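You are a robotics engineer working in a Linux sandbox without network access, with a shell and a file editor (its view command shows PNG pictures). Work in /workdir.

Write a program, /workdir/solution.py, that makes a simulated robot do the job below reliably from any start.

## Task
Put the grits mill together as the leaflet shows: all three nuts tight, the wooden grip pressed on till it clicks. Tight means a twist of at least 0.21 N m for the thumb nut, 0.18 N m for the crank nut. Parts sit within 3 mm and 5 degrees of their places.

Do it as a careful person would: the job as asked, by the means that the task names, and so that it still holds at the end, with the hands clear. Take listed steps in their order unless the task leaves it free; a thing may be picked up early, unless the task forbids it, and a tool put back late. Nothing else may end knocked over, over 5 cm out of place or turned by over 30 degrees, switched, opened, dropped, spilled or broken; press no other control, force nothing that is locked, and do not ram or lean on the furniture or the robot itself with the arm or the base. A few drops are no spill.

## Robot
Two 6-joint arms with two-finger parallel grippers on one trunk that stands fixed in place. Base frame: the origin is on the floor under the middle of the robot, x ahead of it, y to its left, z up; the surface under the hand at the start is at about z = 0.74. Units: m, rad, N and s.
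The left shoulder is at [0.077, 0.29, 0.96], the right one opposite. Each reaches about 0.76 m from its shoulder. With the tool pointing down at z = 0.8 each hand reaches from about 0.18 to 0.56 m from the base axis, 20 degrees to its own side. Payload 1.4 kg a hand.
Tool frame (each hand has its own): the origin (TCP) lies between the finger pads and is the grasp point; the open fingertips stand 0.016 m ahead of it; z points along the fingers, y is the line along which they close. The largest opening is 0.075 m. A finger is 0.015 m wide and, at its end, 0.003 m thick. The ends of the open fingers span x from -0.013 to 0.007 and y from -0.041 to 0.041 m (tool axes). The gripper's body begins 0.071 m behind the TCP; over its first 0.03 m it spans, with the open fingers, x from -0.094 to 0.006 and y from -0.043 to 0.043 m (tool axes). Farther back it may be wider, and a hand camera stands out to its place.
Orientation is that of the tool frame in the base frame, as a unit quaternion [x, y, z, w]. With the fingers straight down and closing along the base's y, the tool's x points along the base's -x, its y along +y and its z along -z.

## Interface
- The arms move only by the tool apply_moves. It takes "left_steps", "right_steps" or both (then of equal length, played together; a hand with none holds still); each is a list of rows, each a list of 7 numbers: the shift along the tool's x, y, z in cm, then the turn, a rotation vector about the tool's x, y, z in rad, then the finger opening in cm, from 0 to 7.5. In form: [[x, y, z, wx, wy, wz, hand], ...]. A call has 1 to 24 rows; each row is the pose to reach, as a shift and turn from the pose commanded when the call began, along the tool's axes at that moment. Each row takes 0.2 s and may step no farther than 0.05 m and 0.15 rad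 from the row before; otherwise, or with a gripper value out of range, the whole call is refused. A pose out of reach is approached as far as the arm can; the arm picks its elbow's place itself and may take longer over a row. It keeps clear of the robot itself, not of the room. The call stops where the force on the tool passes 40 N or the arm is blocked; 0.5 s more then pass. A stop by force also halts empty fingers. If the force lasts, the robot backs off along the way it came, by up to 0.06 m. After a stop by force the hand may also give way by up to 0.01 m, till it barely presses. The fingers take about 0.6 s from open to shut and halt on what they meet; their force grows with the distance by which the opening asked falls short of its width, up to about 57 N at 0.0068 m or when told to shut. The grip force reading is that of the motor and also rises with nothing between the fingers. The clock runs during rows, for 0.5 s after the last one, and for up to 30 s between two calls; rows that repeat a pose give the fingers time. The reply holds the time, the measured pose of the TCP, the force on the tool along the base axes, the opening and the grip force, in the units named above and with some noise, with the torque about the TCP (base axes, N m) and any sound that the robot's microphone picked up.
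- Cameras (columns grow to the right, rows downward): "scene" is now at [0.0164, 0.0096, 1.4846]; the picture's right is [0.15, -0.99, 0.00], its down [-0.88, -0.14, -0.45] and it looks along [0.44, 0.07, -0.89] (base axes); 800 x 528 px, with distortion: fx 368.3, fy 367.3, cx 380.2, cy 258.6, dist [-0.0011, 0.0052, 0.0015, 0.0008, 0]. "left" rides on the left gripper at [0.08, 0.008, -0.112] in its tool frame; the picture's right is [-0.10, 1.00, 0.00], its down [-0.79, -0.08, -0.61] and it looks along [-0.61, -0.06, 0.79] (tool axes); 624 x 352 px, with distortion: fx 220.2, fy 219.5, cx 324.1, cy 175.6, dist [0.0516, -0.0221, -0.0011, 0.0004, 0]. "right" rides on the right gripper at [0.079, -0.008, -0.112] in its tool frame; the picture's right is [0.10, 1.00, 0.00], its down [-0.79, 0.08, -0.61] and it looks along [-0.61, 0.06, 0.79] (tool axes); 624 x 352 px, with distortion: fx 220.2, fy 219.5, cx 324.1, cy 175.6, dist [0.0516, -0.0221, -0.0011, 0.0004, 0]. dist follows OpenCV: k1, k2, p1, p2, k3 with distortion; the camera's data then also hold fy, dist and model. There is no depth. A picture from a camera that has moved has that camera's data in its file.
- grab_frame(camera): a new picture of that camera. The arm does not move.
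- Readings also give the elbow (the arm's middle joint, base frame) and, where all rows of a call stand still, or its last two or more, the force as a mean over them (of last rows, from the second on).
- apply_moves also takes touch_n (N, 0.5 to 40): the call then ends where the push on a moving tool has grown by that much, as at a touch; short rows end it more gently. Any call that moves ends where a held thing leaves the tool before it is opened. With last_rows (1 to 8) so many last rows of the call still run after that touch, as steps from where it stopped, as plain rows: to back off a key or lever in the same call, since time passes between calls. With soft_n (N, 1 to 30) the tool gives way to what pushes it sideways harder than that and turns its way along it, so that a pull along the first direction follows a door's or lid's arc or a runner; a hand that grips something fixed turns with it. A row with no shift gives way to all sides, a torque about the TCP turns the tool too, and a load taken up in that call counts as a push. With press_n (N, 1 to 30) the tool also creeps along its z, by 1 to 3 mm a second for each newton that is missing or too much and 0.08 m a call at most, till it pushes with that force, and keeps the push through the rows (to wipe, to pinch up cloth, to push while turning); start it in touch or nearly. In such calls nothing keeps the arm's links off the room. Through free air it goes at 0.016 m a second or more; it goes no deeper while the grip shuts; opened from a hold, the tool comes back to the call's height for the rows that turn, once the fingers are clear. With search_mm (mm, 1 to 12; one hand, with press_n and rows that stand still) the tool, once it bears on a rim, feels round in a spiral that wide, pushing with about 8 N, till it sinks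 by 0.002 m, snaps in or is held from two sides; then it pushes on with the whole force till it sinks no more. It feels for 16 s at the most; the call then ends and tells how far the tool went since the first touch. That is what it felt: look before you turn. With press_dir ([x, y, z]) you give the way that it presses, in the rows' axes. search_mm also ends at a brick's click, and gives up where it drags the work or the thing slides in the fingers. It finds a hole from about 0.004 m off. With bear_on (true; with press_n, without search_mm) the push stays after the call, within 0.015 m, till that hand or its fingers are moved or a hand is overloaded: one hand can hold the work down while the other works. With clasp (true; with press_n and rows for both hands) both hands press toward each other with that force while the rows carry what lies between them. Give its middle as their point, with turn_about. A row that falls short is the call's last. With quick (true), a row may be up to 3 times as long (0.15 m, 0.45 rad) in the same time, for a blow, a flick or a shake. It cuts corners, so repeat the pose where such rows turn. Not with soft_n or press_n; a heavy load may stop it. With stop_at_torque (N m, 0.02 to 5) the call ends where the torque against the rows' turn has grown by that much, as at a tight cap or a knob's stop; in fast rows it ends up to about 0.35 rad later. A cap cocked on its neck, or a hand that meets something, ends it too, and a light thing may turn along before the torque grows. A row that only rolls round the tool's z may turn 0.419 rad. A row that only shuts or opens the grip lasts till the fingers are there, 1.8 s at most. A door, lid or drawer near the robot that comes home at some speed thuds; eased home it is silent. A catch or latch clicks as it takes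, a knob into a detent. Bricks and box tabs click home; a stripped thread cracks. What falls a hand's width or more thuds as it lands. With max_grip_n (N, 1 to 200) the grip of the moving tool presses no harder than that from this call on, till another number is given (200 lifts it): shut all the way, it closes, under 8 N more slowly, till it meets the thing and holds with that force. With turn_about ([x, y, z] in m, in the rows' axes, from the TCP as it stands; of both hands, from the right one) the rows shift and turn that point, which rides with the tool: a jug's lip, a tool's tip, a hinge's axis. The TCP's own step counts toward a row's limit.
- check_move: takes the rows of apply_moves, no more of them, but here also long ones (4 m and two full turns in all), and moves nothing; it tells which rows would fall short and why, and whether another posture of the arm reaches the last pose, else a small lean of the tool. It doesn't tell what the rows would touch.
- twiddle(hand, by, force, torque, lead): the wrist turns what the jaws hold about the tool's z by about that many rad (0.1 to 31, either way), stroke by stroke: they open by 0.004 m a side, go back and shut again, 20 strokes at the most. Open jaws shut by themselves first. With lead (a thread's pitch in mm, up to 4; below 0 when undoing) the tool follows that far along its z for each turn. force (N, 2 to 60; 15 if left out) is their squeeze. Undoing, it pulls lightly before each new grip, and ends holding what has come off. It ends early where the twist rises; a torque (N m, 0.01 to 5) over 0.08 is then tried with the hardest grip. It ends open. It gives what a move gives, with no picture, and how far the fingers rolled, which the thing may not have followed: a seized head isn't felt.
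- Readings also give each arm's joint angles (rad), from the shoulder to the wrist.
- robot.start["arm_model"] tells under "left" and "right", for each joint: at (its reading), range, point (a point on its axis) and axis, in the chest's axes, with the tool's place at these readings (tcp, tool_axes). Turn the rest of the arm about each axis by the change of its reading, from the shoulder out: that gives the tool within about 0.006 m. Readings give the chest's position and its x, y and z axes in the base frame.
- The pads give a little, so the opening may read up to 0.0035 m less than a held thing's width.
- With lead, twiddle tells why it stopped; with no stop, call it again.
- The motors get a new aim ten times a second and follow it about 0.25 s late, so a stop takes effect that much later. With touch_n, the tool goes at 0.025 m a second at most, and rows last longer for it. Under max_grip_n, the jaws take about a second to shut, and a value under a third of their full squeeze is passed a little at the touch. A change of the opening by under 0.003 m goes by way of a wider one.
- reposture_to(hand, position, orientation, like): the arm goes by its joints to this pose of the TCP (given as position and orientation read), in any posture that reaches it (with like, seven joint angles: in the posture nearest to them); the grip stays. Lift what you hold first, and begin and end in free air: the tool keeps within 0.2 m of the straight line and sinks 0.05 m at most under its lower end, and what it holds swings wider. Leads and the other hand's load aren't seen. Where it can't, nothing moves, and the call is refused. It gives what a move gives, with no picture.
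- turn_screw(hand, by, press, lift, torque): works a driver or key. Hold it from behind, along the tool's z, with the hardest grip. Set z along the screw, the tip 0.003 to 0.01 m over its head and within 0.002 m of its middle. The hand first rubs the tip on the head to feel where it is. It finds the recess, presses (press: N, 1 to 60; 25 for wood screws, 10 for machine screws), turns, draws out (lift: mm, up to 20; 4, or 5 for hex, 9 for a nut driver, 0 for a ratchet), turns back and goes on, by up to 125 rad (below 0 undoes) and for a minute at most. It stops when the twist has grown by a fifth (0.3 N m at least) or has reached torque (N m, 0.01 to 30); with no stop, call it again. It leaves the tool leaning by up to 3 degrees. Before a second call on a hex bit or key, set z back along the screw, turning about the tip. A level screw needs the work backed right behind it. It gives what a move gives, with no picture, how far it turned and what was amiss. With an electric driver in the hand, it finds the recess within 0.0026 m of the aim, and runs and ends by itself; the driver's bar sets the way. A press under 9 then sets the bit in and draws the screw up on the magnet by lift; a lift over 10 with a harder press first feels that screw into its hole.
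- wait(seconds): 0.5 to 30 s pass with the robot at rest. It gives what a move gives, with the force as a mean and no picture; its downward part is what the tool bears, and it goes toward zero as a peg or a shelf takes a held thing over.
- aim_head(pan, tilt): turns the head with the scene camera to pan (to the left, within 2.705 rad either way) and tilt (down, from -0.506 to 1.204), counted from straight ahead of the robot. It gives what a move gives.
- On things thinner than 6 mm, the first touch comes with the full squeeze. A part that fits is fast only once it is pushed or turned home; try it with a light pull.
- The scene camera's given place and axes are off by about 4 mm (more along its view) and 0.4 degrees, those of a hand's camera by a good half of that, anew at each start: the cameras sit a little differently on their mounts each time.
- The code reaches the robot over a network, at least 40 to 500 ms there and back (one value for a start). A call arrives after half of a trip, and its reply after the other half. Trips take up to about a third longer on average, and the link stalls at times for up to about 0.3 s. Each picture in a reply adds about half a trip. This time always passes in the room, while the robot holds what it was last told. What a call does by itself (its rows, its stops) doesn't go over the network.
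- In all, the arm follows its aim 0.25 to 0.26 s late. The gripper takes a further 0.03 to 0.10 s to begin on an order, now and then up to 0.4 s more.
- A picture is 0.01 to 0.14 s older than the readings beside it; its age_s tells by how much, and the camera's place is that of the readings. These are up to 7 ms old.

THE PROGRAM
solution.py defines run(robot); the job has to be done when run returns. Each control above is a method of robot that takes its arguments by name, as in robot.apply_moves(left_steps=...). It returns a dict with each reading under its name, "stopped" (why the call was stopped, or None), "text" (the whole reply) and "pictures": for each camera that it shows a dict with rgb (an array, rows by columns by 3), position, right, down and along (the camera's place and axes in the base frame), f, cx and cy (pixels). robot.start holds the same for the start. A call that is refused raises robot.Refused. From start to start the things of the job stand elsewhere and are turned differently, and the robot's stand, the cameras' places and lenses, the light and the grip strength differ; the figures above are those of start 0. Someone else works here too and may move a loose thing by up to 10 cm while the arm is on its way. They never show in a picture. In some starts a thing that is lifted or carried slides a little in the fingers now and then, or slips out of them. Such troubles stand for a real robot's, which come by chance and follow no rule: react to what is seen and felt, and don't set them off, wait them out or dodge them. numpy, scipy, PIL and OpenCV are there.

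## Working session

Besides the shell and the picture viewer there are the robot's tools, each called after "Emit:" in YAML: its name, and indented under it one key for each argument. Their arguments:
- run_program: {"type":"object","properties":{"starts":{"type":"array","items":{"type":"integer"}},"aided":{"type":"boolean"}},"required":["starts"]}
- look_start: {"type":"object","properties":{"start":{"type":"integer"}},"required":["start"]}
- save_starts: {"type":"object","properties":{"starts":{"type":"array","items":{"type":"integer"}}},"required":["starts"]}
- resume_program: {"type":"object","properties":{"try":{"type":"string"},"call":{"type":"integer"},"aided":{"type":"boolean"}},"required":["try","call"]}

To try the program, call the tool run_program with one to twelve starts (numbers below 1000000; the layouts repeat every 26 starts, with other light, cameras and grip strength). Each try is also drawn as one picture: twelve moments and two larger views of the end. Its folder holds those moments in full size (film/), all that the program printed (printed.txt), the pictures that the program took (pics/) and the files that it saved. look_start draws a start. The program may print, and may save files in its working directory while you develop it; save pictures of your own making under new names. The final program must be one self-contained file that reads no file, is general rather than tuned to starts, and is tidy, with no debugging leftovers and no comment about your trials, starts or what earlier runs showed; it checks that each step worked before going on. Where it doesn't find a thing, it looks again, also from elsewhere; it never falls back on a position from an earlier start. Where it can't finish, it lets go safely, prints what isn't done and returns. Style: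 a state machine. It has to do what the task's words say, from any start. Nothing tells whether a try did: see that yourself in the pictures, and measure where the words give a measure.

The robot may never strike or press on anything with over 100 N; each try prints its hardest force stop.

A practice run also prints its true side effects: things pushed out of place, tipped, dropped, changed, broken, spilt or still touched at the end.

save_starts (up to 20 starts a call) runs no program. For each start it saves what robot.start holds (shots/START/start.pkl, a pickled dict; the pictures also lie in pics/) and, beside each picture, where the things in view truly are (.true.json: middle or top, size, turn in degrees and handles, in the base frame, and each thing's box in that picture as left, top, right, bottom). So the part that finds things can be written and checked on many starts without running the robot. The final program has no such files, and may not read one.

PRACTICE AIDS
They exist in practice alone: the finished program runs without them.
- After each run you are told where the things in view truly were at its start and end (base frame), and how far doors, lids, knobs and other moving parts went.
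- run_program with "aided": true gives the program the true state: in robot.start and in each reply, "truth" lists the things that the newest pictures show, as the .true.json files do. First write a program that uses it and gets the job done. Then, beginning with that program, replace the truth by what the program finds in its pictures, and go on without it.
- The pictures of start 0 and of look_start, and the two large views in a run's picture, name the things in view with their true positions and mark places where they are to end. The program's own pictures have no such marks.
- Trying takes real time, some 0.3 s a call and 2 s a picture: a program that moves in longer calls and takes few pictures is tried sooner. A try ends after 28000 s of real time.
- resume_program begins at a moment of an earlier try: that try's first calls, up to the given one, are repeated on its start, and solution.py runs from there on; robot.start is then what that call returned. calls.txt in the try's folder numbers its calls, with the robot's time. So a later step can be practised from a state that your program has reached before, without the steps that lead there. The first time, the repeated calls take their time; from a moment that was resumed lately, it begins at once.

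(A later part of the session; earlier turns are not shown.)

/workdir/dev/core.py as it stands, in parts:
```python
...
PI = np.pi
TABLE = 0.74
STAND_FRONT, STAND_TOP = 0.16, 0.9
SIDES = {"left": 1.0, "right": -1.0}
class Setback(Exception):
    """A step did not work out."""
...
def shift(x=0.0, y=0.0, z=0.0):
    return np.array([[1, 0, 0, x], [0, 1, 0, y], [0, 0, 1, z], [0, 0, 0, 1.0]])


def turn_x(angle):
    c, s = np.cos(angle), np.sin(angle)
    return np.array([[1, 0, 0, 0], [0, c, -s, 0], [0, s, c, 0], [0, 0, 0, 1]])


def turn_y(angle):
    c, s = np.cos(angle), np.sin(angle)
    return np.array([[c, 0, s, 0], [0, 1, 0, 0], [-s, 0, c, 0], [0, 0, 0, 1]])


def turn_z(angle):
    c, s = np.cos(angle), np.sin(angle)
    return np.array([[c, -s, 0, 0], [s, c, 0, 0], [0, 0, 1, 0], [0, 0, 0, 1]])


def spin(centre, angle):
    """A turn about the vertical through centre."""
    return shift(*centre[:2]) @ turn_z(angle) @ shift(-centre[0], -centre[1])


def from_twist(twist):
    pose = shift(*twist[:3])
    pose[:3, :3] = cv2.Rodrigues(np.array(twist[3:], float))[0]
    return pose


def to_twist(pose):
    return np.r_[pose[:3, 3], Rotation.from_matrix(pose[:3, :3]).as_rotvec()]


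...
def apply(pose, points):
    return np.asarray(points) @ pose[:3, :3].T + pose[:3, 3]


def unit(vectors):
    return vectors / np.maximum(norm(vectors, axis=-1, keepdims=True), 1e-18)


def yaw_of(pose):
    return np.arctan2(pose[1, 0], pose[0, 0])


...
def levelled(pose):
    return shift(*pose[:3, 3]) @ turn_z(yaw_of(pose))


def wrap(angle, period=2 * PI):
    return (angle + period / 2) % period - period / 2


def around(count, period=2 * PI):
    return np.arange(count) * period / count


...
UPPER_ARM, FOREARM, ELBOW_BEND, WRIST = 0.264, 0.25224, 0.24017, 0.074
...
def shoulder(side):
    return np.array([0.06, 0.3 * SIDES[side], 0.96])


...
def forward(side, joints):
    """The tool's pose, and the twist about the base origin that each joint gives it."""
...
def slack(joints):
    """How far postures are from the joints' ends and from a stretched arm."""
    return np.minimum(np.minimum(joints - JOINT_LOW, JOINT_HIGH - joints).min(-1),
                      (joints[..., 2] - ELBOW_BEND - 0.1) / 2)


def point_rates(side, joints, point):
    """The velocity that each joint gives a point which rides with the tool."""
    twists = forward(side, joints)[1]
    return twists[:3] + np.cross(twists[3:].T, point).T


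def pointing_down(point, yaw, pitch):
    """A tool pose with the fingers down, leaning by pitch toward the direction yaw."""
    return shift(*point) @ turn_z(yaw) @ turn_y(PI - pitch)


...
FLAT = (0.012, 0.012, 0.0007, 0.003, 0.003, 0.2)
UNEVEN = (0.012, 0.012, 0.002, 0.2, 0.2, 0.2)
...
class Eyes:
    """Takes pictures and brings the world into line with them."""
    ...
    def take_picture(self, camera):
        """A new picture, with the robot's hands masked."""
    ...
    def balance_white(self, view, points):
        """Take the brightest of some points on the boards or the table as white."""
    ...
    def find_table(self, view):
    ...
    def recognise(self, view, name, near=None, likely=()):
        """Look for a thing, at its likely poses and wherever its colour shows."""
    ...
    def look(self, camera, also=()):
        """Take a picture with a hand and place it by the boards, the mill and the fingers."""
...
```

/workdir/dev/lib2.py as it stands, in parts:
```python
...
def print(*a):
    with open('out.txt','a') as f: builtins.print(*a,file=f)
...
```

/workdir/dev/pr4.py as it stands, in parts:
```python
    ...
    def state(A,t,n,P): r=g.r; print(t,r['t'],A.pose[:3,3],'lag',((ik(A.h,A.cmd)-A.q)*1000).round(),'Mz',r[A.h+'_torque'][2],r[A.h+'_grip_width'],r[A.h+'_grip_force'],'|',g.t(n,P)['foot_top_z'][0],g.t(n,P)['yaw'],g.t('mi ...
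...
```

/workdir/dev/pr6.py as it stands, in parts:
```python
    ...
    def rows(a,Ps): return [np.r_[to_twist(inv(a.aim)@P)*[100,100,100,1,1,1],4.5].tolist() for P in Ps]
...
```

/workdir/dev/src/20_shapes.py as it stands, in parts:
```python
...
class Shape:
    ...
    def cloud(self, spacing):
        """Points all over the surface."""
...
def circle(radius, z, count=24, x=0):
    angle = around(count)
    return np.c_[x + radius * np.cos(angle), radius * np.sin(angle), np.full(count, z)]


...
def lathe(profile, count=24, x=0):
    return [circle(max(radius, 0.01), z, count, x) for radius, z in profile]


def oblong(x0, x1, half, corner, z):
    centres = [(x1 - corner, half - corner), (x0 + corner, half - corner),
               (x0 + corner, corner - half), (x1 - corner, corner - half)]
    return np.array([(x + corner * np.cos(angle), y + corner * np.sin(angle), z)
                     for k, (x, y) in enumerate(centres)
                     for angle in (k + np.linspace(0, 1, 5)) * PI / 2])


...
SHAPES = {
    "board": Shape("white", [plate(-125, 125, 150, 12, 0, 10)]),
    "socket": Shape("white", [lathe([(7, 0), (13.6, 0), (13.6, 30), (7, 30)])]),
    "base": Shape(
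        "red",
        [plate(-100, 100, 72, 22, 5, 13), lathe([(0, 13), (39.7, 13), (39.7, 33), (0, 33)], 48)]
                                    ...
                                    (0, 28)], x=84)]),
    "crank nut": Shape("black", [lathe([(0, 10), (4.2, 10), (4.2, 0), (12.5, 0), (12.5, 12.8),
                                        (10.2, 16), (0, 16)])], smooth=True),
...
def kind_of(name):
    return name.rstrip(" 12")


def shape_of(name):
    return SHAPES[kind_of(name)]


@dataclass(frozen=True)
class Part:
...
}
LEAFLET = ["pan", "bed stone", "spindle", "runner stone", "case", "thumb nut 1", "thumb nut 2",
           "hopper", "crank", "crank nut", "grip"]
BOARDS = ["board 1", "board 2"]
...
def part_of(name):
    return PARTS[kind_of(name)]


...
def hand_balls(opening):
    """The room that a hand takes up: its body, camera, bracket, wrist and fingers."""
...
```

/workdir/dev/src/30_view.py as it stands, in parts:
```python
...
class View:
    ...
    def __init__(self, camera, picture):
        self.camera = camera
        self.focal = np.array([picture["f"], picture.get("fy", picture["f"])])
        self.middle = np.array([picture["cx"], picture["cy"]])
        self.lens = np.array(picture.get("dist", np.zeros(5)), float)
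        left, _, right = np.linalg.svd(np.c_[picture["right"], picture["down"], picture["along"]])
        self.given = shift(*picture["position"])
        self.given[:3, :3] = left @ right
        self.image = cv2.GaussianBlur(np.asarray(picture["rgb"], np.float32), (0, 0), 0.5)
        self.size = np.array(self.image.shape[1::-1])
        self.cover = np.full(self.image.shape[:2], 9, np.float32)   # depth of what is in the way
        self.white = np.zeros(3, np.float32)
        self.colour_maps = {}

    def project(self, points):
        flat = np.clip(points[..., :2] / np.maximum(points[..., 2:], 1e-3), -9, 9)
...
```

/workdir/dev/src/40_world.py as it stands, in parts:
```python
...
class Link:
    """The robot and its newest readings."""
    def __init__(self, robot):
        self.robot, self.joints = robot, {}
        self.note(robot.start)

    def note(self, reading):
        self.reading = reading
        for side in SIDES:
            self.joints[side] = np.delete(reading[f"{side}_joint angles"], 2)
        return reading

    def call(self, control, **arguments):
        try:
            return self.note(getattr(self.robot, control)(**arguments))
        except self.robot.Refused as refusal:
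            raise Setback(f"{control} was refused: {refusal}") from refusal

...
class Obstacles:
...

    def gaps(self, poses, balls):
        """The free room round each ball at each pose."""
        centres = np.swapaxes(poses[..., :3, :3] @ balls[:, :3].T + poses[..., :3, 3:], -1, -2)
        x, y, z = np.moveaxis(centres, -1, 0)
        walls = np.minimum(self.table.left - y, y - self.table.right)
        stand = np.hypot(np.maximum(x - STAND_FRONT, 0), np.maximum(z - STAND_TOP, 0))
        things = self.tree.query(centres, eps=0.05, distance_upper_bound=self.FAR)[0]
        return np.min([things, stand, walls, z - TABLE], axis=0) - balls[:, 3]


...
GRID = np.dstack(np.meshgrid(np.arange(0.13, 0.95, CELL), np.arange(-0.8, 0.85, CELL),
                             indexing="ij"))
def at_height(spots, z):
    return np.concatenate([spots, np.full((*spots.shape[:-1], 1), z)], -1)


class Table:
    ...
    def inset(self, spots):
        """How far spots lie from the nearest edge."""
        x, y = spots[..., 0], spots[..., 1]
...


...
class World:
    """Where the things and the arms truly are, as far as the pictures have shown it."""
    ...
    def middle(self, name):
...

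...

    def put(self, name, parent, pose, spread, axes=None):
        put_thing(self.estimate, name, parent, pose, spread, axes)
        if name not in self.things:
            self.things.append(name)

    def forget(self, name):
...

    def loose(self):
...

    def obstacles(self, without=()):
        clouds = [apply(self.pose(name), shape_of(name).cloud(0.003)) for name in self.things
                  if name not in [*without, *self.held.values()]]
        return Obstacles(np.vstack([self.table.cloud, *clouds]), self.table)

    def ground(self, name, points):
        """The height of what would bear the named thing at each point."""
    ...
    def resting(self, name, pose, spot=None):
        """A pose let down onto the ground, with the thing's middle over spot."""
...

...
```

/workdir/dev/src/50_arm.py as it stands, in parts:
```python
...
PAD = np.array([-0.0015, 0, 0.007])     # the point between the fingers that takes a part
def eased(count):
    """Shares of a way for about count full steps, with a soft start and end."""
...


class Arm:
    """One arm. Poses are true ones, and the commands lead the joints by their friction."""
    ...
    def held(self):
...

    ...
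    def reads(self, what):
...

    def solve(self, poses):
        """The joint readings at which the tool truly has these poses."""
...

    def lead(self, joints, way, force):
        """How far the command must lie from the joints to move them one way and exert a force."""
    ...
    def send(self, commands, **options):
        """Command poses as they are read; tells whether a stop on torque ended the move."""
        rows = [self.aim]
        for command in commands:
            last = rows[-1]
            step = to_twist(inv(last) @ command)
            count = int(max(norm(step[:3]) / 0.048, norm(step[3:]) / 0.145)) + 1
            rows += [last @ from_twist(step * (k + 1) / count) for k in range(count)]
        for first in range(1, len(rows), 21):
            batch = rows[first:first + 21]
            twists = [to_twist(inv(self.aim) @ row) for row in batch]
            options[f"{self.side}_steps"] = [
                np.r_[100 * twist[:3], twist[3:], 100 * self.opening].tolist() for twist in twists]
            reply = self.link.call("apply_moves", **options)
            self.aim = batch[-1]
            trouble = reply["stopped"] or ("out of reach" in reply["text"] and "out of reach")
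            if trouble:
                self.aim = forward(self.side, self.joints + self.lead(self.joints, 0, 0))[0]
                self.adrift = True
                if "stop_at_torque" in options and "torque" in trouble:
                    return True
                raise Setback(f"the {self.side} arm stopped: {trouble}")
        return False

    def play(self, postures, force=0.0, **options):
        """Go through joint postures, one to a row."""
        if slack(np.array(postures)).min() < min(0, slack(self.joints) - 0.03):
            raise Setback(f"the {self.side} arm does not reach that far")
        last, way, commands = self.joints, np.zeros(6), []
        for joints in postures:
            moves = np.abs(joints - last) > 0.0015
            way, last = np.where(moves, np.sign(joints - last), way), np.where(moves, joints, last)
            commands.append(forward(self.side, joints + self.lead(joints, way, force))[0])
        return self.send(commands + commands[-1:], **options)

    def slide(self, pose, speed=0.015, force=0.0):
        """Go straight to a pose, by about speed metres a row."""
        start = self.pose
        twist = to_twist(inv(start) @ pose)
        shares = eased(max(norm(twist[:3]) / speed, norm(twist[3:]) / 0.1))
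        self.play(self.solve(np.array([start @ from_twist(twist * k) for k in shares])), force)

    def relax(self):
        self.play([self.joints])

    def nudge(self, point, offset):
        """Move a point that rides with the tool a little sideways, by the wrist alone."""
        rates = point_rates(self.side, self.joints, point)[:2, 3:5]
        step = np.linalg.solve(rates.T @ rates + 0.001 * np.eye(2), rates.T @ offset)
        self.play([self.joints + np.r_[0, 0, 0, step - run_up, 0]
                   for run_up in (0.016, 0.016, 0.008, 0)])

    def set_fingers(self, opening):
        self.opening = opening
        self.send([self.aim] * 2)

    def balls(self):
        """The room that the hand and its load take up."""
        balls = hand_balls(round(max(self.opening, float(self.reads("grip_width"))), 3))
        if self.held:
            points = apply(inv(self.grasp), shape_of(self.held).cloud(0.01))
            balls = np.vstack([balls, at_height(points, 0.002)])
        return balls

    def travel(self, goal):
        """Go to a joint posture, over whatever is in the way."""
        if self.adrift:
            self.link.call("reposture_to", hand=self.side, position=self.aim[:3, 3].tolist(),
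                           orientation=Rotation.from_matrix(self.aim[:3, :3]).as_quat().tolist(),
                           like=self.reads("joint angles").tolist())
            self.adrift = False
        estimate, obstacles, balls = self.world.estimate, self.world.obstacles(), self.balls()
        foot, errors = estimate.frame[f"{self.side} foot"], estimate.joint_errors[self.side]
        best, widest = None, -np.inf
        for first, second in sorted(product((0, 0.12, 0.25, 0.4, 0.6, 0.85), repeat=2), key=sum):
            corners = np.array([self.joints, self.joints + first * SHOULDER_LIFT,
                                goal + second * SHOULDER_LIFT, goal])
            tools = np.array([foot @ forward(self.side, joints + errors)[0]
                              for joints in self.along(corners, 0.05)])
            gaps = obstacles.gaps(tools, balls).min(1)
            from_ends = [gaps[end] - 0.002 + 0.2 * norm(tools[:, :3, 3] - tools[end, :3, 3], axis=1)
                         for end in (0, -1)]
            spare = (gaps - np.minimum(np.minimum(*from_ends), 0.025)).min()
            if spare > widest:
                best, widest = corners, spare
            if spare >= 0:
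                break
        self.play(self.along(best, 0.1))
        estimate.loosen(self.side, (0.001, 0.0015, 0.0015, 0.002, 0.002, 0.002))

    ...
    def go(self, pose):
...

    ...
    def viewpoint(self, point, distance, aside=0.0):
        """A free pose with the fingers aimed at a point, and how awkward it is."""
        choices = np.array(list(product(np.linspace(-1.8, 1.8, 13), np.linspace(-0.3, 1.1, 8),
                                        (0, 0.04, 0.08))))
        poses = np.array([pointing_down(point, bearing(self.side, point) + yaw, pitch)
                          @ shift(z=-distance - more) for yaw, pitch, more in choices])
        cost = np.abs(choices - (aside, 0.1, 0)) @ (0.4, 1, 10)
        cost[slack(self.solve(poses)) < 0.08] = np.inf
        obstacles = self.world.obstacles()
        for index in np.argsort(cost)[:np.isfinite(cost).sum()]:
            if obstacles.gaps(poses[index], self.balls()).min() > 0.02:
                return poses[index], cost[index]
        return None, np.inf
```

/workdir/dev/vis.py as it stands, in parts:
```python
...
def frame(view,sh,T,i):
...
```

```bash
cd /workdir/dev; cp -r src src_v1; python - <<'P'
import re
f='src/20_shapes.py'; s=open(f).read()
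a=s.index('@dataclass(frozen=True)'); b=s.index('LEAFLET = [')
s=s[:a]+'''# A place for the fingers: they come down the frame's z and close along its y, or turned from
# that in so many even steps.
Hold = namedtuple("Hold", "frame width turns", defaults=[1])
# A tight spot on a part's way down: the height of the part's underside there, whether a hexagon
# has to match, and how far up the part the opening lies.
Gate = namedtuple("Gate", "height keyed mouth", defaults=[False, 0.0])


@dataclass(frozen=True)
class Part:
    """What the job needs to know about a part; heights are above the base's feet."""
    host: str = ""              # the part that it goes onto
    seat: float = 0.0           # height of its underside in the finished mill
    clear: float = 0.0          # height from which it must come straight down
    gates: tuple = ()
    holds: tuple = ()
    weight: float = 0.0
    tight: float = 0.0          # the twist that makes a nut tight
    gap: float = 0.02           # how much wider than it the fingers open
    rests: tuple = (0.0,)       # the tilts at which it lies still on level ground
    leans: float = 0.25         # how far the edge of a board may tilt it from those
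    period: float = 0.0         # the turn after which it looks the same; 0 for a round part


PARTS = {
    "board": Part(leans=0, period=PI),
    "socket": Part(),
    "base": Part(holds=(Hold(shift(z=0.043), 0.026, 6),), leans=0, period=PI),
    "pan": Part("base", 0.014, 0.11, (Gate(0.034),),
                (Hold(shift(0, 0.0641, 0.015) @ turn_x(-0.113), 0.0024, 2),), 1.5, gap=0.016),
    "bed stone": Part("base", 0.034, 0.11, (Gate(0.045, True),),
                      (Hold(shift(z=0.031), 0.024),), 3.4),
    "spindle": Part("base", 0.02, 0.085, (Gate(0.068), Gate(0.045)),
                    (Hold(shift(z=0.092), 0.012),), 1.2, rests=(PI / 2,), leans=0),
    "runner stone": Part("spindle", 0.054, 0.177, (Gate(0.149, False, 0.014),
                                                   Gate(0.075, True, 0.014)),
                         (Hold(shift(z=0.0335), 0.028),), 3.4),
    "case": Part("base", 0.04, 0.177, (Gate(0.076), Gate(0.054, False, 0.043)),
                 (Hold(shift(z=0.056), 0.0525, 24),), 1.5, period=PI),
    "thumb nut": Part("base", 0.088, 0.12, (Gate(0.097),),
                      (Hold(shift(z=0.011), 0.0275), Hold(shift(z=0.005) @ turn_x(PI), 0.0275)),
                      0.3, tight=0.21, gap=0.014, rests=(0, PI / 2, PI), leans=0.9),
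    "hopper": Part("case", 0.086, 0.177, (Gate(0.098),),
                   (Hold(shift(0, 0.0417, 0.052), 0.0026, 2),), 1.0, gap=0.016, rests=(0, 1.05)),
    "crank": Part("spindle", 0.146, 0.18, (Gate(0.163), Gate(0.156, True)),
                  tuple(Hold(shift(x, 0, 0.0095), 0.012, 2) for x in (0.03, 0.05)), 0.8,
                  rests=(0, PI / 2, -PI / 2), leans=0.45, period=2 * PI),
    "crank nut": Part("spindle", 0.156, 0.185, (Gate(0.163),),
                      (Hold(shift(z=0.0105), 0.025), Hold(shift(z=0.005) @ turn_x(PI), 0.025)),
                      0.2, tight=0.18, gap=0.014, rests=(0, PI / 2, PI), leans=0.9),
    "grip": Part("crank", 0.156, 0.19, (Gate(0.174),), (Hold(shift(z=0.031), 0.025),), 0.1,
                 rests=(0, 1.5), leans=0),
}
THREAD = 0.00125 / (2 * PI)
CRANK_PIN = Hold(shift(0.084, 0, 0.02), 0.0076)
'''+s[b:]
s=s.replace("lathe([(0, 10), (4.2, 10), (4.2, 0), (12.5, 0)","lathe([(0, 10), (5.2, 10), (5.2, 0), (12.5, 0)")
open(f,'w').write(s)

f='src/30_view.py'; s=open(f).read()
s=s.replace("        self.colour_maps = {}\n","        self.colour_maps = {}\n        self.scores = {}        # how well it bears out each thing that was fitted to it\n")
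open(f,'w').write(s)

f='src/40_world.py'; s=open(f).read()
s=s.replace("self.robot, self.joints = robot, {}","self.robot, self.joints, self.clicks = robot, {}, 0")
s=s.replace("        self.reading = reading\n","        self.reading = reading\n        self.clicks += \"click\" in reading.get(\"text\", \"\")\n")
a=s.index('    def gaps(self, poses, balls)'); b=s.index('CELL = ')
s=s[:a]+'''    def distance(self, points):
        x, y, z = np.moveaxis(points, -1, 0)
        walls = np.minimum(self.table.left - y, y - self.table.right)
        stand = np.hypot(np.maximum(x - STAND_FRONT, 0), np.maximum(z - STAND_TOP, 0))
        things = self.tree.query(points, eps=0.05, distance_upper_bound=self.FAR)[0]
        return np.min([things, stand, walls, z - TABLE], axis=0)


'''+s[b:]
s=s.replace('''    def obstacles(self, without=()):
        clouds = [apply(self.pose(name), shape_of(name).cloud(0.003)) for name in self.things
                  if name not in [*without, *self.held.values()]]
''','''    def obstacles(self, without=(), hands=()):
        """What is in the way: the things that nobody holds, and hands at the given poses."""
        clouds = [apply(self.pose(name), shape_of(name).cloud(0.003)) for name in self.things
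                  if name not in [*without, *self.held.values()]]
        balls, ways = hand_balls(0.04)[:, None], unit(np.array(list(product((-1, 0, 1), repeat=3))))
        clouds += [apply(hand, balls[..., :3] + balls[..., 3:] * ways).reshape(-1, 3)
                   for hand in hands]
''')
s=s.replace('''    def put(self, name, parent, pose, spread, axes=None):
        put_thing''','''    def off_seat(self, name):
        """A part's pose, counted from its seat."""
        return inv(self.seat(name)) @ self.pose(name)

    def height(self, name):
        return part_of(name).seat + self.off_seat(name)[2, 3]

    def put(self, name, parent, pose, spread, axes=None):
        put_thing''')
open(f,'w').write(s)

f='src/50_arm.py'; s=open(f).read()
s=s.replace('''        rows = [self.aim]
        for command in commands:
            last = rows[-1]
            step = to_twist(inv(last) @ command)
            count = int(max(norm(step[:3]) / 0.048, norm(step[3:]) / 0.145)) + 1
''','''        rows, haste = [self.aim], 3 if options.get("quick") else 1
        for command in commands:
            last = rows[-1]
            step = to_twist(inv(last) @ command)
            count = int(max(norm(step[:3]) / 0.048, norm(step[3:]) / 0.145) / haste) + 1
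''')
a=s.index('    def play(self'); b=s.index('    def balls(self')
s=s[:a]+'''    def play(self, postures, force=0.0, **options):
        """Go through joint postures, one to a row."""
        if slack(np.array(postures)).min() < min(0, slack(self.joints) - 0.03):
            raise Setback(f"the {self.side} arm does not reach that far")
        if self.adrift:
            self.link.call("reposture_to", hand=self.side, position=self.aim[:3, 3].tolist(),
                           orientation=Rotation.from_matrix(self.aim[:3, :3]).as_quat().tolist(),
                           like=self.reads("joint angles").tolist())
            self.adrift = False
        last, way, commands = self.joints, np.zeros(6), []
        for joints in postures:
            moves = np.abs(joints - last) > 0.0015
            way, last = np.where(moves, np.sign(joints - last), way), np.where(moves, joints, last)
            commands.append(forward(self.side, joints + self.lead(joints, way, force))[0])
        return self.send(commands + commands[-1:], **options)

    def slide(self, pose, speed=0.015, force=0.0):
        """Go straight to a pose, by about speed metres a row."""
        start = self.pose
        twist = to_twist(inv(start) @ pose)
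        shares = eased(max(norm(twist[:3]) / speed, norm(twist[3:]) / 0.1))
        self.play(self.solve(np.array([start @ from_twist(twist * k) for k in shares])), force)

    def turn(self, pose, centre, angles, **options):
        """Swing a pose through angles about the vertical through centre."""
        return self.play(self.solve(np.array([spin(centre, angle) @ pose for angle in angles])),
                         **options)

    def relax(self):
        self.play([self.joints])

    def nudge(self, point, miss):
        """Move a point that rides with the tool by a small x, y and yaw, by the wrist alone."""
        rates = np.r_[point_rates(self.side, self.joints, point)[:2, 3:],
                      0.1 * forward(self.side, self.joints)[1][5:, 3:]]
        step = np.linalg.solve(rates.T @ rates + 0.0003 * np.eye(3), rates.T @ (miss * (1, 1, 0.1)))
        self.play([self.joints + np.r_[0, 0, 0, step - run_up] for run_up in (0.012, 0.012, 0.006, 0)])

    def set_fingers(self, opening):
        self.opening = opening
        self.send([self.aim] * 2)

    def grips(self, width):
        return max(width - 0.0045, 0.0007) < self.reads("grip_width") < width + 0.003

    def gaps(self, poses, balls, obstacles):
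        """The free room round each ball at each pose; the arm's own upper part counts too."""
        centres = np.swapaxes(poses[..., :3, :3] @ balls[:, :3].T + poses[..., :3, 3:], -1, -2)
        swing, lift = np.moveaxis(self.solve(poses)[..., None, :2], -1, 0)
        upper_arm = np.stack([np.sin(lift) * np.cos(swing),
                              np.sin(lift) * np.sin(swing) * -SIDES[self.side], np.cos(lift)], -1)
        offsets = centres - shoulder(self.side)
        along = np.clip((offsets * upper_arm).sum(-1, keepdims=True), 0, UPPER_ARM)
        own = norm(offsets - along * upper_arm, axis=-1) - 0.04
        return np.minimum(own, obstacles.distance(centres)) - balls[:, 3]

    def strain(self, poses):
        """A cost for how hard poses are to reach."""
        joints = self.solve(poses)
        spare = slack(joints)
        cost = (4 * np.maximum(0.4 - spare, 0) + 0.15 * np.abs(joints[..., 5])
                + 0.3 * np.abs(joints[..., 4] - PI / 2))
        return np.where(spare < 0.08, np.inf, cost)

    def crowding(self, poses, balls, obstacles):
        """A cost for how little room there is round the hand at poses."""
        needed = np.clip(0.4 * balls[:, 3], 0.0006, 0.006)
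        room = (self.gaps(poses, balls, obstacles) / needed).min(-1)
        return np.where(room < 1, np.inf, 0.4 * np.maximum(3 - room, 0))

'''+s[b:]
a=s.index('        if self.adrift:',s.index('def travel')); b=s.index('        estimate, obstacles, balls')
s=s[:a]+s[b:]
s=s.replace('''        estimate, obstacles, balls = self.world.estimate, self.world.obstacles(), self.balls()
''','''        estimate, balls = self.world.estimate, self.balls()
        obstacles = self.world.obstacles(hands=[estimate.pose(side) for side in SIDES
                                                if side != self.side])
''')
s=s.replace("gaps = obstacles.gaps(tools, balls).min(1)","gaps = self.gaps(tools, balls, obstacles).min(1)")
s=s.replace("if obstacles.gaps(poses[index], self.balls()).min() > 0.02","if self.gaps(poses[index], self.balls(), obstacles).min() > 0.02")
open(f,'w').write(s)
P
cat > src/60_plan.py <<'E'
# ---------------------------------------------------------------------------- planning

APPROACH, RISE = 0.045, 0.05
EASY_PITCH = 0.26           # the lean of the tool that puts the wrist straight over the fingers
YAWS = around(24)
YAW_STEP = YAWS[1]
LONGEST_STROKE = 11         # in steps of yaw
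REGRASP_COST = 3.0

Grasp = namedtuple("Grasp", "pose width pitch")
Move = namedtuple("Move", "arm grasp turn target final")
Station = namedtuple("Station", "poses costs")
Stroke = namedtuple("Stroke", "arm grasp angle cost")


def grasp_at(hold, turn, pitch):
    """The tool's pose in a part's frame, with the fingertips equally deep at any pitch."""
    lift = 0.0071 * (np.cos(pitch) - 1) + max(0.0068 * np.sin(pitch), -0.004 * np.sin(pitch))
    return Grasp(hold.frame @ pointing_down((0, 0, lift), turn, pitch) @ shift(*-PAD),
                 hold.width, pitch)


@cache
def grasps_of(kind):
    """The grasps at which only the pads meet a part."""
    part, tree = PARTS[kind], cKDTree(SHAPES[kind].cloud(0.002))

    def room(grasp, opening):
        balls = hand_balls(opening)
        return (tree.query(apply(grasp.pose, balls[:, :3]))[0] - balls[:, 3]).min()

    grasps = [grasp_at(hold, turn, EASY_PITCH + step) for hold in part.holds
              for turn in around(hold.turns) for step in np.arange(-1.2, 0.9, 0.12)]
    return [grasp for grasp in grasps
            if room(grasp, grasp.width + part.gap) > 0.001 and room(grasp, grasp.width) > -0.002]


def own_turns(name):
    """The turns about its own axis that leave a part as it was."""
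    period = part_of(name).period
    return np.array([turn_z(yaw) for yaw in (around(round(2 * PI / period)) if period else YAWS)])


class Planner:
    """Chooses hands, grasps and places."""

    def __init__(self, world, arms):
        self.world, self.arms = world, arms

    def station(self, name, poses, obstacles, rise=RISE):
        """What it costs to take or leave a part, by arm, grasp and pose of the part."""
        grasps = grasps_of(kind_of(name))
        tools = poses @ np.array([grasp.pose for grasp in grasps])[:, None]
        dislike = np.array([[abs(grasp.pitch - EASY_PITCH)] for grasp in grasps])
        balls = hand_balls(grasps[0].width + part_of(name).gap)
        downward = (tools[..., 2, 2] < -0.4) & (np.abs(tools[..., 2, 1]) < 0.5)
        tools, costs = tools[downward], np.full((len(self.arms), *downward.shape), np.inf)
        for arm, table in zip(self.arms, costs):
            cost = np.max([arm.strain(stop) for stop in
                           (tools, tools @ shift(z=-APPROACH), shift(z=rise) @ tools)], axis=0)
            reached = np.isfinite(cost)
            cost[reached] += arm.crowding(tools[reached], balls, obstacles)
            table[downward] = cost + np.abs(tools[:, 2, 1])
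        return Station(poses, costs + dislike)

    def at_seat(self, name, obstacles):
        """The station in the mill. Nuts and hexagons need room there for a sixth of a turn."""
        part = part_of(name)
        turns = own_turns(name) if part.period == PI else np.array([turn_z(yaw) for yaw in YAWS])
        poses, costs = self.station(name, self.world.seat(name) @ turns, obstacles,
                                    part.clear - part.seat)
        if part.tight or part.gates[-1].keyed:
            costs = np.max([np.roll(costs, step, -1) for step in range(5)], axis=0)
        return Station(poses, costs)

    def on_ground(self, name, spots, rests, obstacles):
        """Pairs of stations: to leave a part on the ground, perhaps a little askew, and to take it."""
        world, part = self.world, part_of(name)
        tilts = (0, 0.2, -0.2) if len(part.rests) > 1 and not part.period else (0,)
        for spot, rest in product(spots, rests):
            period = part.period or 2 * PI * (abs(np.sin(rest)) > 0.1)
            for yaw in around(max(1, round(period / 0.8)), period):
                pose, turns = world.resting(name, turn_z(yaw) @ turn_x(rest), spot), own_turns(name)
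                poses = np.array([world.resting(name, pose @ turn @ turn_y(tilt), spot)
                                  for tilt in tilts for turn in turns])
                costs = self.station(name, poses, obstacles).costs
                yield (Station(poses, costs + 4 * np.repeat(np.abs(tilts), len(turns))),
                       Station(poses[:len(turns)], costs[..., :len(turns)]))

    def next_move(self, name, lane=None):
        """The first move on a part's way into the mill, or out of the base's lane if one is given."""
        world, part = self.world, part_of(name)
        obstacles, spots = world.obstacles(without=[name]), self.free_spots(name, lane)
        start = self.station(name, world.pose(name) @ own_turns(name), obstacles)
        goals, relays, routes = [] if lane is not None else [self.at_seat(name, obstacles)], [], []
        for count, rests, enough in ((0, (), 2 + REGRASP_COST), (6, part.rests[:1], 1e9),
                                     (3, part.rests[1:], 1e9)):
            relays += self.on_ground(name, spots[:count], rests, obstacles)
            if lane is not None:
                goals = [leave for leave, _ in relays]
            routes = self.routes(start, relays, goals)
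            if routes and routes[0][0] < enough:
                break
        if not routes or np.isinf(routes[0][0]):
            raise Setback(f"no grasp brings the {name} on")
        _, station, final = routes[0]
        both = start.costs.min(-1) + station.costs.min(-1)
        choice = np.unravel_index(both.argmin(), both.shape)
        return Move(self.arms[choice[0]], grasps_of(kind_of(name))[choice[1]],
                    own_turns(name)[start.costs[choice].argmin()],
                    station.poses[station.costs[choice].argmin()], final and lane is None)

    @staticmethod
    def routes(start, relays, goals):
        """The cost of the whole way by each first station, cheapest first."""
        stations = goals + [leave for leave, _ in relays]
        if not goals:
            return []
        leave = np.array([station.costs.min(-1).ravel() for station in stations])
        take = np.array([station.costs.min(-1).ravel()
                         for station in [start] + [take for _, take in relays]])
        steps = (take[:, None] + leave).min(-1)
        onward = np.r_[np.zeros(len(goals)), np.full(len(relays), np.inf)]
        for _ in range(3):
            onward[len(goals):] = REGRASP_COST + (steps[1:] + onward).min(1)
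        totals = steps[0] + onward
        return [(totals[k], stations[k], k < len(goals)) for k in np.argsort(totals)]

    def lane_distance(self, points, lanes):
        """How close the base comes to points when it is drawn along each lane."""
        base = self.world.pose("base")
        moves = np.linspace(0, 1, 7)[:, None, None] * np.asarray(lanes)[..., None, None, :]
        local = (points[:, :2] - base[:2, 3] - moves) @ base[:2, :2]
        return norm(np.maximum(np.abs(local) - (0.078, 0.05), 0), axis=-1).min(-2) - 0.022

    def free_spots(self, name, lane=None):
        """Spots with level ground and room for a part, the handiest first."""
        world, radius = self.world, max(shape_of(name).radius, shape_of(name).height / 2)
        spots = GRID[::3, ::3].reshape(-1, 2)
        others = np.vstack([apply(world.pose(other), shape_of(other).cloud(0.01))[:, :2]
                            for other in world.things if other not in [name, *BOARDS]])
        room = np.minimum(cKDTree(others).query(spots)[0], world.table.inset(spots)) - radius
        if lane is not None:
            room = np.minimum(room, self.lane_distance(spots, lane) - radius - 0.03)
        rings = at_height(spots, TABLE)[:, None] + circle(radius + 0.012, 0, 12)
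        reach = np.array([norm(spots - shoulder(side)[:2], axis=1) for side in SIDES])
        cost = (np.maximum(reach.max(0), 0.5) + 2 * np.abs(reach.min(0) - 0.36)
                - 4 * np.minimum(room, 0.08))
        cost[(room < 0.02) | (np.ptp(world.ground(name, rings), axis=1) > 0)] = np.inf
        chosen = []
        while np.isfinite(cost.min()) and len(chosen) < 6:
            chosen.append(spots[cost.argmin()])
            cost[norm(spots - chosen[-1], axis=1) < 0.07] = np.inf
        return chosen

    def in_lane(self, lanes):
        """For each loose part, whether it is in the way of the base along each lane."""
        world = self.world
        return {name: self.lane_distance(apply(world.pose(name), shape_of(name).cloud(0.02)),
                                         lanes).min(-1) < 0.02 for name in world.loose()}

    def lane(self):
        """The shift that brings the base within good reach of both arms; None if it is there."""
        world, base = self.world, self.world.pose("base")
        lanes = np.array([(0, 0), *product(np.arange(-0.3, 0.05, 0.01), np.arange(-0.1, 0.1, 0.01))])
        reach = np.sort([norm(base[:2, 3] + lanes - shoulder(side)[:2], axis=1) for side in SIDES], 0)
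        beyond = np.maximum(reach.T - (0.39, 0.49), 0)
        if beyond[0].max() < 0.03:
            return None
        corners = apply(base, oblong(-100, 100, 72, 22, 0) / 1000)[:, :2]
        cost = (5 * beyond.sum(1) + norm(lanes, axis=1) + 0.02 * sum(self.in_lane(lanes).values())
                + 50 * np.maximum(0.012 - world.table.inset(corners + lanes[:, None]).min(1), 0))
        for board in BOARDS:
            room = self.lane_distance(apply(world.pose(board), SHAPES["board"].points[::9]), lanes)
            cost += 50 * np.maximum(min(0.015, room[0].min()) - room.min(1), 0)
        return lanes[cost.argmin()] if cost.min() < cost[0] - 0.08 else None

    def drag(self, lane):
        """The move that draws the base along a lane, or along as much of it as one grasp can."""
        base, obstacles = self.world.pose("base"), self.world.obstacles(without=["base"])
        for share in (1, 0.5, 0.25):
            poses = np.array([shift(*lane * share * k) @ base for k in (0, 0.33, 0.67, 1)])
            costs = self.station("base", poses, obstacles, 0).costs.max(-1)
            if np.isfinite(costs.min()):
                arm, grasp = np.unravel_index(costs.argmin(), costs.shape)
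                return Move(self.arms[arm], grasps_of("base")[grasp], np.eye(4), poses[-1], False)
        raise Setback("no hand gets hold of the base")

    def stroke(self, name, grasps, angle, arms, hands=()):
        """The grasp that turns a part in the mill by as much of an angle as can be."""
        pose, obstacles = self.world.pose(name), self.world.obstacles([name], hands)
        angles = np.linspace(0, angle, int(abs(angle) / YAW_STEP) + 2)
        tools = (np.array([pose @ turn_z(step) for step in angles])
                 @ np.array([grasp.pose for grasp in grasps])[:, None])
        balls, strokes = hand_balls(grasps[0].width + part_of(name).gap), []
        for arm in arms:
            costs = np.maximum(arm.strain(tools), arm.strain(tools @ shift(z=-APPROACH)))
            reached = np.isfinite(costs)
            costs[reached] += arm.crowding(tools[reached], balls, obstacles)
            costs = np.maximum.accumulate(costs, 1) + 4 * np.log(angle / (angles + 1e-3 * angle))
            strokes += [Stroke(arm, grasp, angles[1 + cost[1:].argmin()],
                               cost[1:].min() + 3 * abs(grasp.pitch - EASY_PITCH))
                        for grasp, cost in zip(grasps, costs)]
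        best = min(strokes, key=lambda stroke: stroke.cost)
        if np.isinf(best.cost):
            raise Setback(f"no hand has room to turn the {name}")
        return best

    def nut_stroke(self, name, arms, hands=()):
        grasps = [grasp_at(part_of(name).holds[0], yaw, EASY_PITCH + step)
                  for yaw in YAWS for step in (0, -0.15, 0.2)]
        return self.stroke(name, grasps, -LONGEST_STROKE * YAW_STEP, arms, hands)

    def crank_hold(self):
        """How to hold the crank's pin clear of the hand on the nut, after turning it by an angle."""
        world, turner = self.world, self.nut_stroke("crank nut", self.arms)
        arm = next(arm for arm in self.arms if arm is not turner.arm)
        obstacles = world.obstacles(["crank"], [
            world.pose("crank nut") @ turn_z(share * turner.angle) @ turner.grasp.pose
            for share in np.linspace(0.15, 0.85, 5)])
        grasps = [grasp_at(CRANK_PIN, PI + turn, pitch) for turn in np.linspace(-1.2, 1.2, 9)
                  for pitch in (0.7, 0.9, 1.1, 1.3)]
        tools = (np.array([world.pose("crank") @ turn_z(yaw) for yaw in YAWS])
                 @ np.array([grasp.pose for grasp in grasps])[:, None])
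        costs = np.maximum(arm.strain(tools), arm.strain(tools @ shift(z=-APPROACH)))
        costs += 2 * arm.crowding(tools, hand_balls(0.03), obstacles)
        costs += 0.8 * (YAWS > 0) + 0.1 * np.abs(wrap(YAWS))
        if np.isinf(costs.min()):
            raise Setback("no hand has room to hold the crank")
        grasp, yaw = np.unravel_index(costs.argmin(), costs.shape)
        return Stroke(arm, grasps[grasp], wrap(YAWS[yaw]), costs.min())
E
cat > src/70_job.py <<'E'
# ---------------------------------------------------------------------------- the job

State = enum.Enum("State", "SURVEY CALIBRATE CHOOSE DRAW_BASE FIND PICK SET_DOWN INSERT PRESS "
                           "LET_GO HOLD_CRANK SCREW CHECK INSPECT RECOVER GIVE_UP DONE")

SURVEY_ORDER = ["case", "runner stone", "hopper", "pan", "bed stone", "crank", "thumb nut 1",
                "thumb nut 2", "grip", "crank nut", "spindle"]
IN_HAND = (0.002, 0.0005, 0.0015, 0.015, 0.04, 0.015)
SLID = (0.005, 0.0005, 0.005, 0.03, 0.2, 0.06)
SEATED = (0.0006, 0.0006, 0.0005, 0.005, 0.005, 0.02)
UNCHECKED = (0.001, 0.001, 0.004, 0.03, 0.03, 0.05)
HOVER, DIP = 0.005, 0.007
OFFSETS = np.vstack([(0, 0, 0), circle(0.0015, 0, 6), circle(0.003, 0, 8)])[:, :2]
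KEY_STEP, KEY_STEPS = 0.15, 7
DRAG_FORCE = 11.0
MOST_SETBACKS = 5


class Job:
    """The state machine: each state's method does its step and gives the next state."""

    def __init__(self, robot):
        self.link = Link(robot)
        self.world = World(self.link)
        self.eyes = Eyes(self.world)
        self.arms = [Arm(side, self.world) for side in SIDES]
        self.planner = Planner(self.world, self.arms)
        self.state, self.todo, self.setbacks = State.SURVEY, list(LEAFLET), Counter()
        self.name, self.arm = "base", self.arms[0]      # the part and the arm at work
        self.move = self.lane = None
        self.visits = Counter()

    def run(self):
        while self.state is not State.DONE:
            self.step()

    def step(self):
        try:
            self.visits[self.name, self.state] += 1
            if self.visits[self.name, self.state] > 14:
                self.state = State.GIVE_UP
            self.state = getattr(self, self.state.name.lower())()
        except Setback as setback:
            print(f"{self.name}: {setback}")
            self.setbacks[self.name] += 1
            worn_out = self.setbacks[self.name] > MOST_SETBACKS
            self.state = State.GIVE_UP if worn_out else State.RECOVER

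    # ------------------------------------------------------------------------ getting ready

    def survey(self):
        """Find the table, the boards, the base and the parts from above."""
        world, eyes, tries = self.world, self.eyes, self.setbacks["base"]
        self.use(None)
        self.link.call("aim_head", pan=0.05 + 0.08 * tries * (-1) ** tries, tilt=1.05)
        view = eyes.take_picture("scene")
        eyes.balance_white(view, at_height(GRID[42:112:2, 80:330:2].reshape(-1, 2), TABLE))
        eyes.find_table(view)
        world.things, world.mill = [], ["base"]
        for name in [*BOARDS, "base"]:
            if not eyes.recognise(view, name):
                raise Setback(f"the {name} is not to be seen")
        self.find_loose(view)
        return State.CALIBRATE

    def calibrate(self):
        """Learn each arm's errors from two looks at the base."""
        for arm, aside in product(self.arms, (0.5, -0.5)):
            self.look_at(self.world.middle("base"), 0.13, [arm], aside * SIDES[arm.side])
        return State.CHOOSE

    def choose(self):
        """Take up the leaflet's next part, once the base is within reach."""
        if not self.todo:
            return State.INSPECT
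        self.overlook()
        self.lane = self.planner.lane() if self.world.mill == ["base"] else None
        if self.lane is None:
            self.name = self.todo[0]
            return State.CHECK if self.name in self.world.mill else State.FIND
        in_the_way = [name for name, found in self.planner.in_lane(self.lane).items() if found]
        self.name = max(in_the_way, key=lambda name: shape_of(name).height, default="base")
        return State.FIND if in_the_way else State.DRAW_BASE

    def draw_base(self):
        """Slide the base nearer by its boss."""
        world, move = self.world, self.planner.drag(self.lane)
        arm = self.take_hold("base", move.arm, move.grasp)
        before, goal = arm.pose, move.target @ move.grasp.pose
        arm.slide(goal, 0.01, DRAG_FORCE * unit(goal[:3, 3] - before[:3, 3]) + (0, 0, 3))
        arm.relax()
        moved = levelled(arm.pose @ inv(before) @ world.pose("base"))
        world.put("base", None, world.resting("base", moved), (0.004, 0.004, *FLAT[2:5], 0.05))
        self.release(arm, move.grasp.width)
        self.look()
        return State.CHOOSE

    # ------------------------------------------------------------------------ moving a part

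    def find(self):
        """Look closely where the part was last seen, and then all over the table."""
        world, name = self.world, self.name
        spots = [(world.table.front + x, y, TABLE + 0.02) for x in (0.04, 0.2, 0.36)
                 for y in np.linspace(world.table.right + 0.12, world.table.left - 0.12, 6)]
        spots.sort(key=lambda spot: (spot[0], abs(spot[1] + 0.15)))
        distances = [0.12] * len(spots)
        if name in world.things:
            spots.sort(key=lambda spot: norm(spot - world.middle(name)))
            spots, distances = [world.middle(name)] + spots, [shape_of(name).height / 2 + 0.06] + distances
        for spot, distance in zip(np.array(spots), distances):
            view = self.look_at(spot, distance, self.arms, 0.6 * (-1) ** self.setbacks[name] * bool(self.setbacks[name]))
            if view and self.eyes.recognise(view, name, spot):
                return State.PICK if norm(world.middle(name) - spot) < 0.05 else State.FIND
        world.forget(name)
        self.setbacks[name] += 2
        raise Setback("it is nowhere to be seen")

    def pick(self):
        """Take the part and lift it."""
        world, name = self.world, self.name
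        self.move = move = self.planner.next_move(name, self.lane)
        arm = self.take_hold(name, move.arm, move.grasp._replace(pose=move.turn @ move.grasp.pose))
        off = to_twist(inv(world.pose(name) @ move.turn @ move.grasp.pose) @ arm.pose)
        grasp = move.grasp.pose @ from_twist(off * (1, 0, 1, 0, 1, 0))
        world.put(name, f"{arm.side} hand", arm.pose @ inv(grasp), IN_HAND, arm.pose @ shift(*PAD))
        world.held[arm.side], arm.load = name, part_of(name).weight
        arm.slide(shift(z=self.way_out()) @ arm.pose)
        self.check_grip()
        return State.INSERT if move.final else State.SET_DOWN

    def set_down(self):
        """Leave the part on the ground, out of the way or for a better grasp."""
        world, name, arm, target = self.world, self.name, self.arm, self.move.target
        arm.go(shift(z=0.03) @ target @ arm.grasp)
        self.look_at_load()
        arm.slide(shift(z=0.004) @ target @ arm.grasp)
        arm.slide(shift(z=-0.002) @ target @ arm.grasp, 0.004)
        world.put(name, None, world.pose(name), UNEVEN)
        self.release(arm, self.move.grasp.width)
        return State.FIND if self.lane is None else State.CHOOSE

    def insert(self):
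        """Bring the part over its seat and down through each tight spot."""
        world, name, arm, part = self.world, self.name, self.arm, part_of(self.name)
        arm.go(shift(z=part.clear - part.seat) @ self.move.target @ arm.grasp)
        self.look_at_load()
        arm.slide(self.over_seat(max(part.clear - 0.008, part.gates[0].height + HOVER)))
        for gate in part.gates:
            self.lower(gate.height + HOVER)
            self.pass_gate(gate)
        if name == "grip":
            return State.PRESS
        if not part.tight:
            self.lower(part.seat - 0.002)
        return State.LET_GO

    def press(self):
        """Push the grip on, harder each time, till it clicks."""
        arm, clicks, home = self.arm, self.link.clicks, self.straight_down(PARTS["grip"].seat)
        for force in (0, 6, 12, 18, 24, 30):
            arm.slide(home, 0.004, (0, 0, -force))
            if self.link.clicks > clicks:
                return State.LET_GO
        raise Setback("it does not click")

    def let_go(self):
        """Leave the part in the mill."""
        world, name = self.world, self.name
        self.mount(max(world.off_seat(name)[2, 3], 0), UNCHECKED)
        self.release(self.arm, self.move.grasp.width)
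        return State.CHECK

    # ------------------------------------------------------------------------ the nuts

    def hold_crank(self):
        """Swing the crank toward the free hand, which then holds its pin."""
        hold = self.planner.crank_hold()
        if not hold.angle:
            self.take_hold("crank", hold.arm, hold.grasp)
            self.holder = hold.arm
            return State.SCREW
        swing = self.planner.stroke("crank", grasps_of("crank"), hold.angle, self.arms)
        arm, estimate = self.take_hold("crank", swing.arm, swing.grasp), self.world.estimate
        arm.turn(estimate.pose("crank") @ swing.grasp.pose, estimate.pose("crank")[:3, 3],
                 swing.angle * eased(abs(swing.angle) / 0.1))
        estimate.frame["crank"] = estimate.frame["crank"] @ turn_z(swing.angle)
        self.release(arm, swing.grasp.width)
        self.look()
        return State.HOLD_CRANK

    def screw(self):
        """Run the nut down stroke by stroke, and wring it tight where it stops."""
        world, name, part = self.world, self.name, part_of(self.name)
        free = [arm for arm in self.arms if arm is not self.holder]
        stroke = self.planner.nut_stroke(name, free, [self.holder.pose] if self.holder else [])
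        arm, width = self.take_hold(name, stroke.arm, stroke.grasp), stroke.grasp.width
        seat, rise = world.seat(name), max(world.off_seat(name)[2, 3], 0)
        home = seat @ turn_z(yaw_of(world.off_seat(name))) @ stroke.grasp.pose
        centre, stopped, drags, turned = seat[:3, 3], False, [], 0.0
        while turned < rise / THREAD + 25:
            start = shift(z=max(rise - turned * THREAD, 0)) @ home
            if stopped:
                arm.turn(start, centre, -0.6 * eased(10), force=(0, 0, -1))
                if arm.reads("torque")[2] - np.median(drags or [0.15]) > 1.2 * part.tight:
                    self.tightened.add(name)
                    break
                stopped = False
            else:
                stopped = arm.turn(start, centre, stroke.angle * eased(-stroke.angle / 0.14),
                                   force=(0, 0, -1.5), stop_at_torque=0.15)
                drags += [] if stopped else [arm.reads("torque")[2]]
            angle = wrap(yaw_of(arm.pose @ inv(start)) + 2) - 2
            turned += max(-angle, 0.5)
            if not stopped:
                arm.relax()
            arm.set_fingers(width + 0.011)
            arm.turn(start, centre, angle * (1 - eased(-angle / 0.35)), quick=True)
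            self.close(arm, width)
        self.mount(0, UNCHECKED)
        self.release(arm, width)
        if name not in self.tightened:
            raise Setback("it does not come tight")
        return State.CHECK
E
```

```text
(no output)
```

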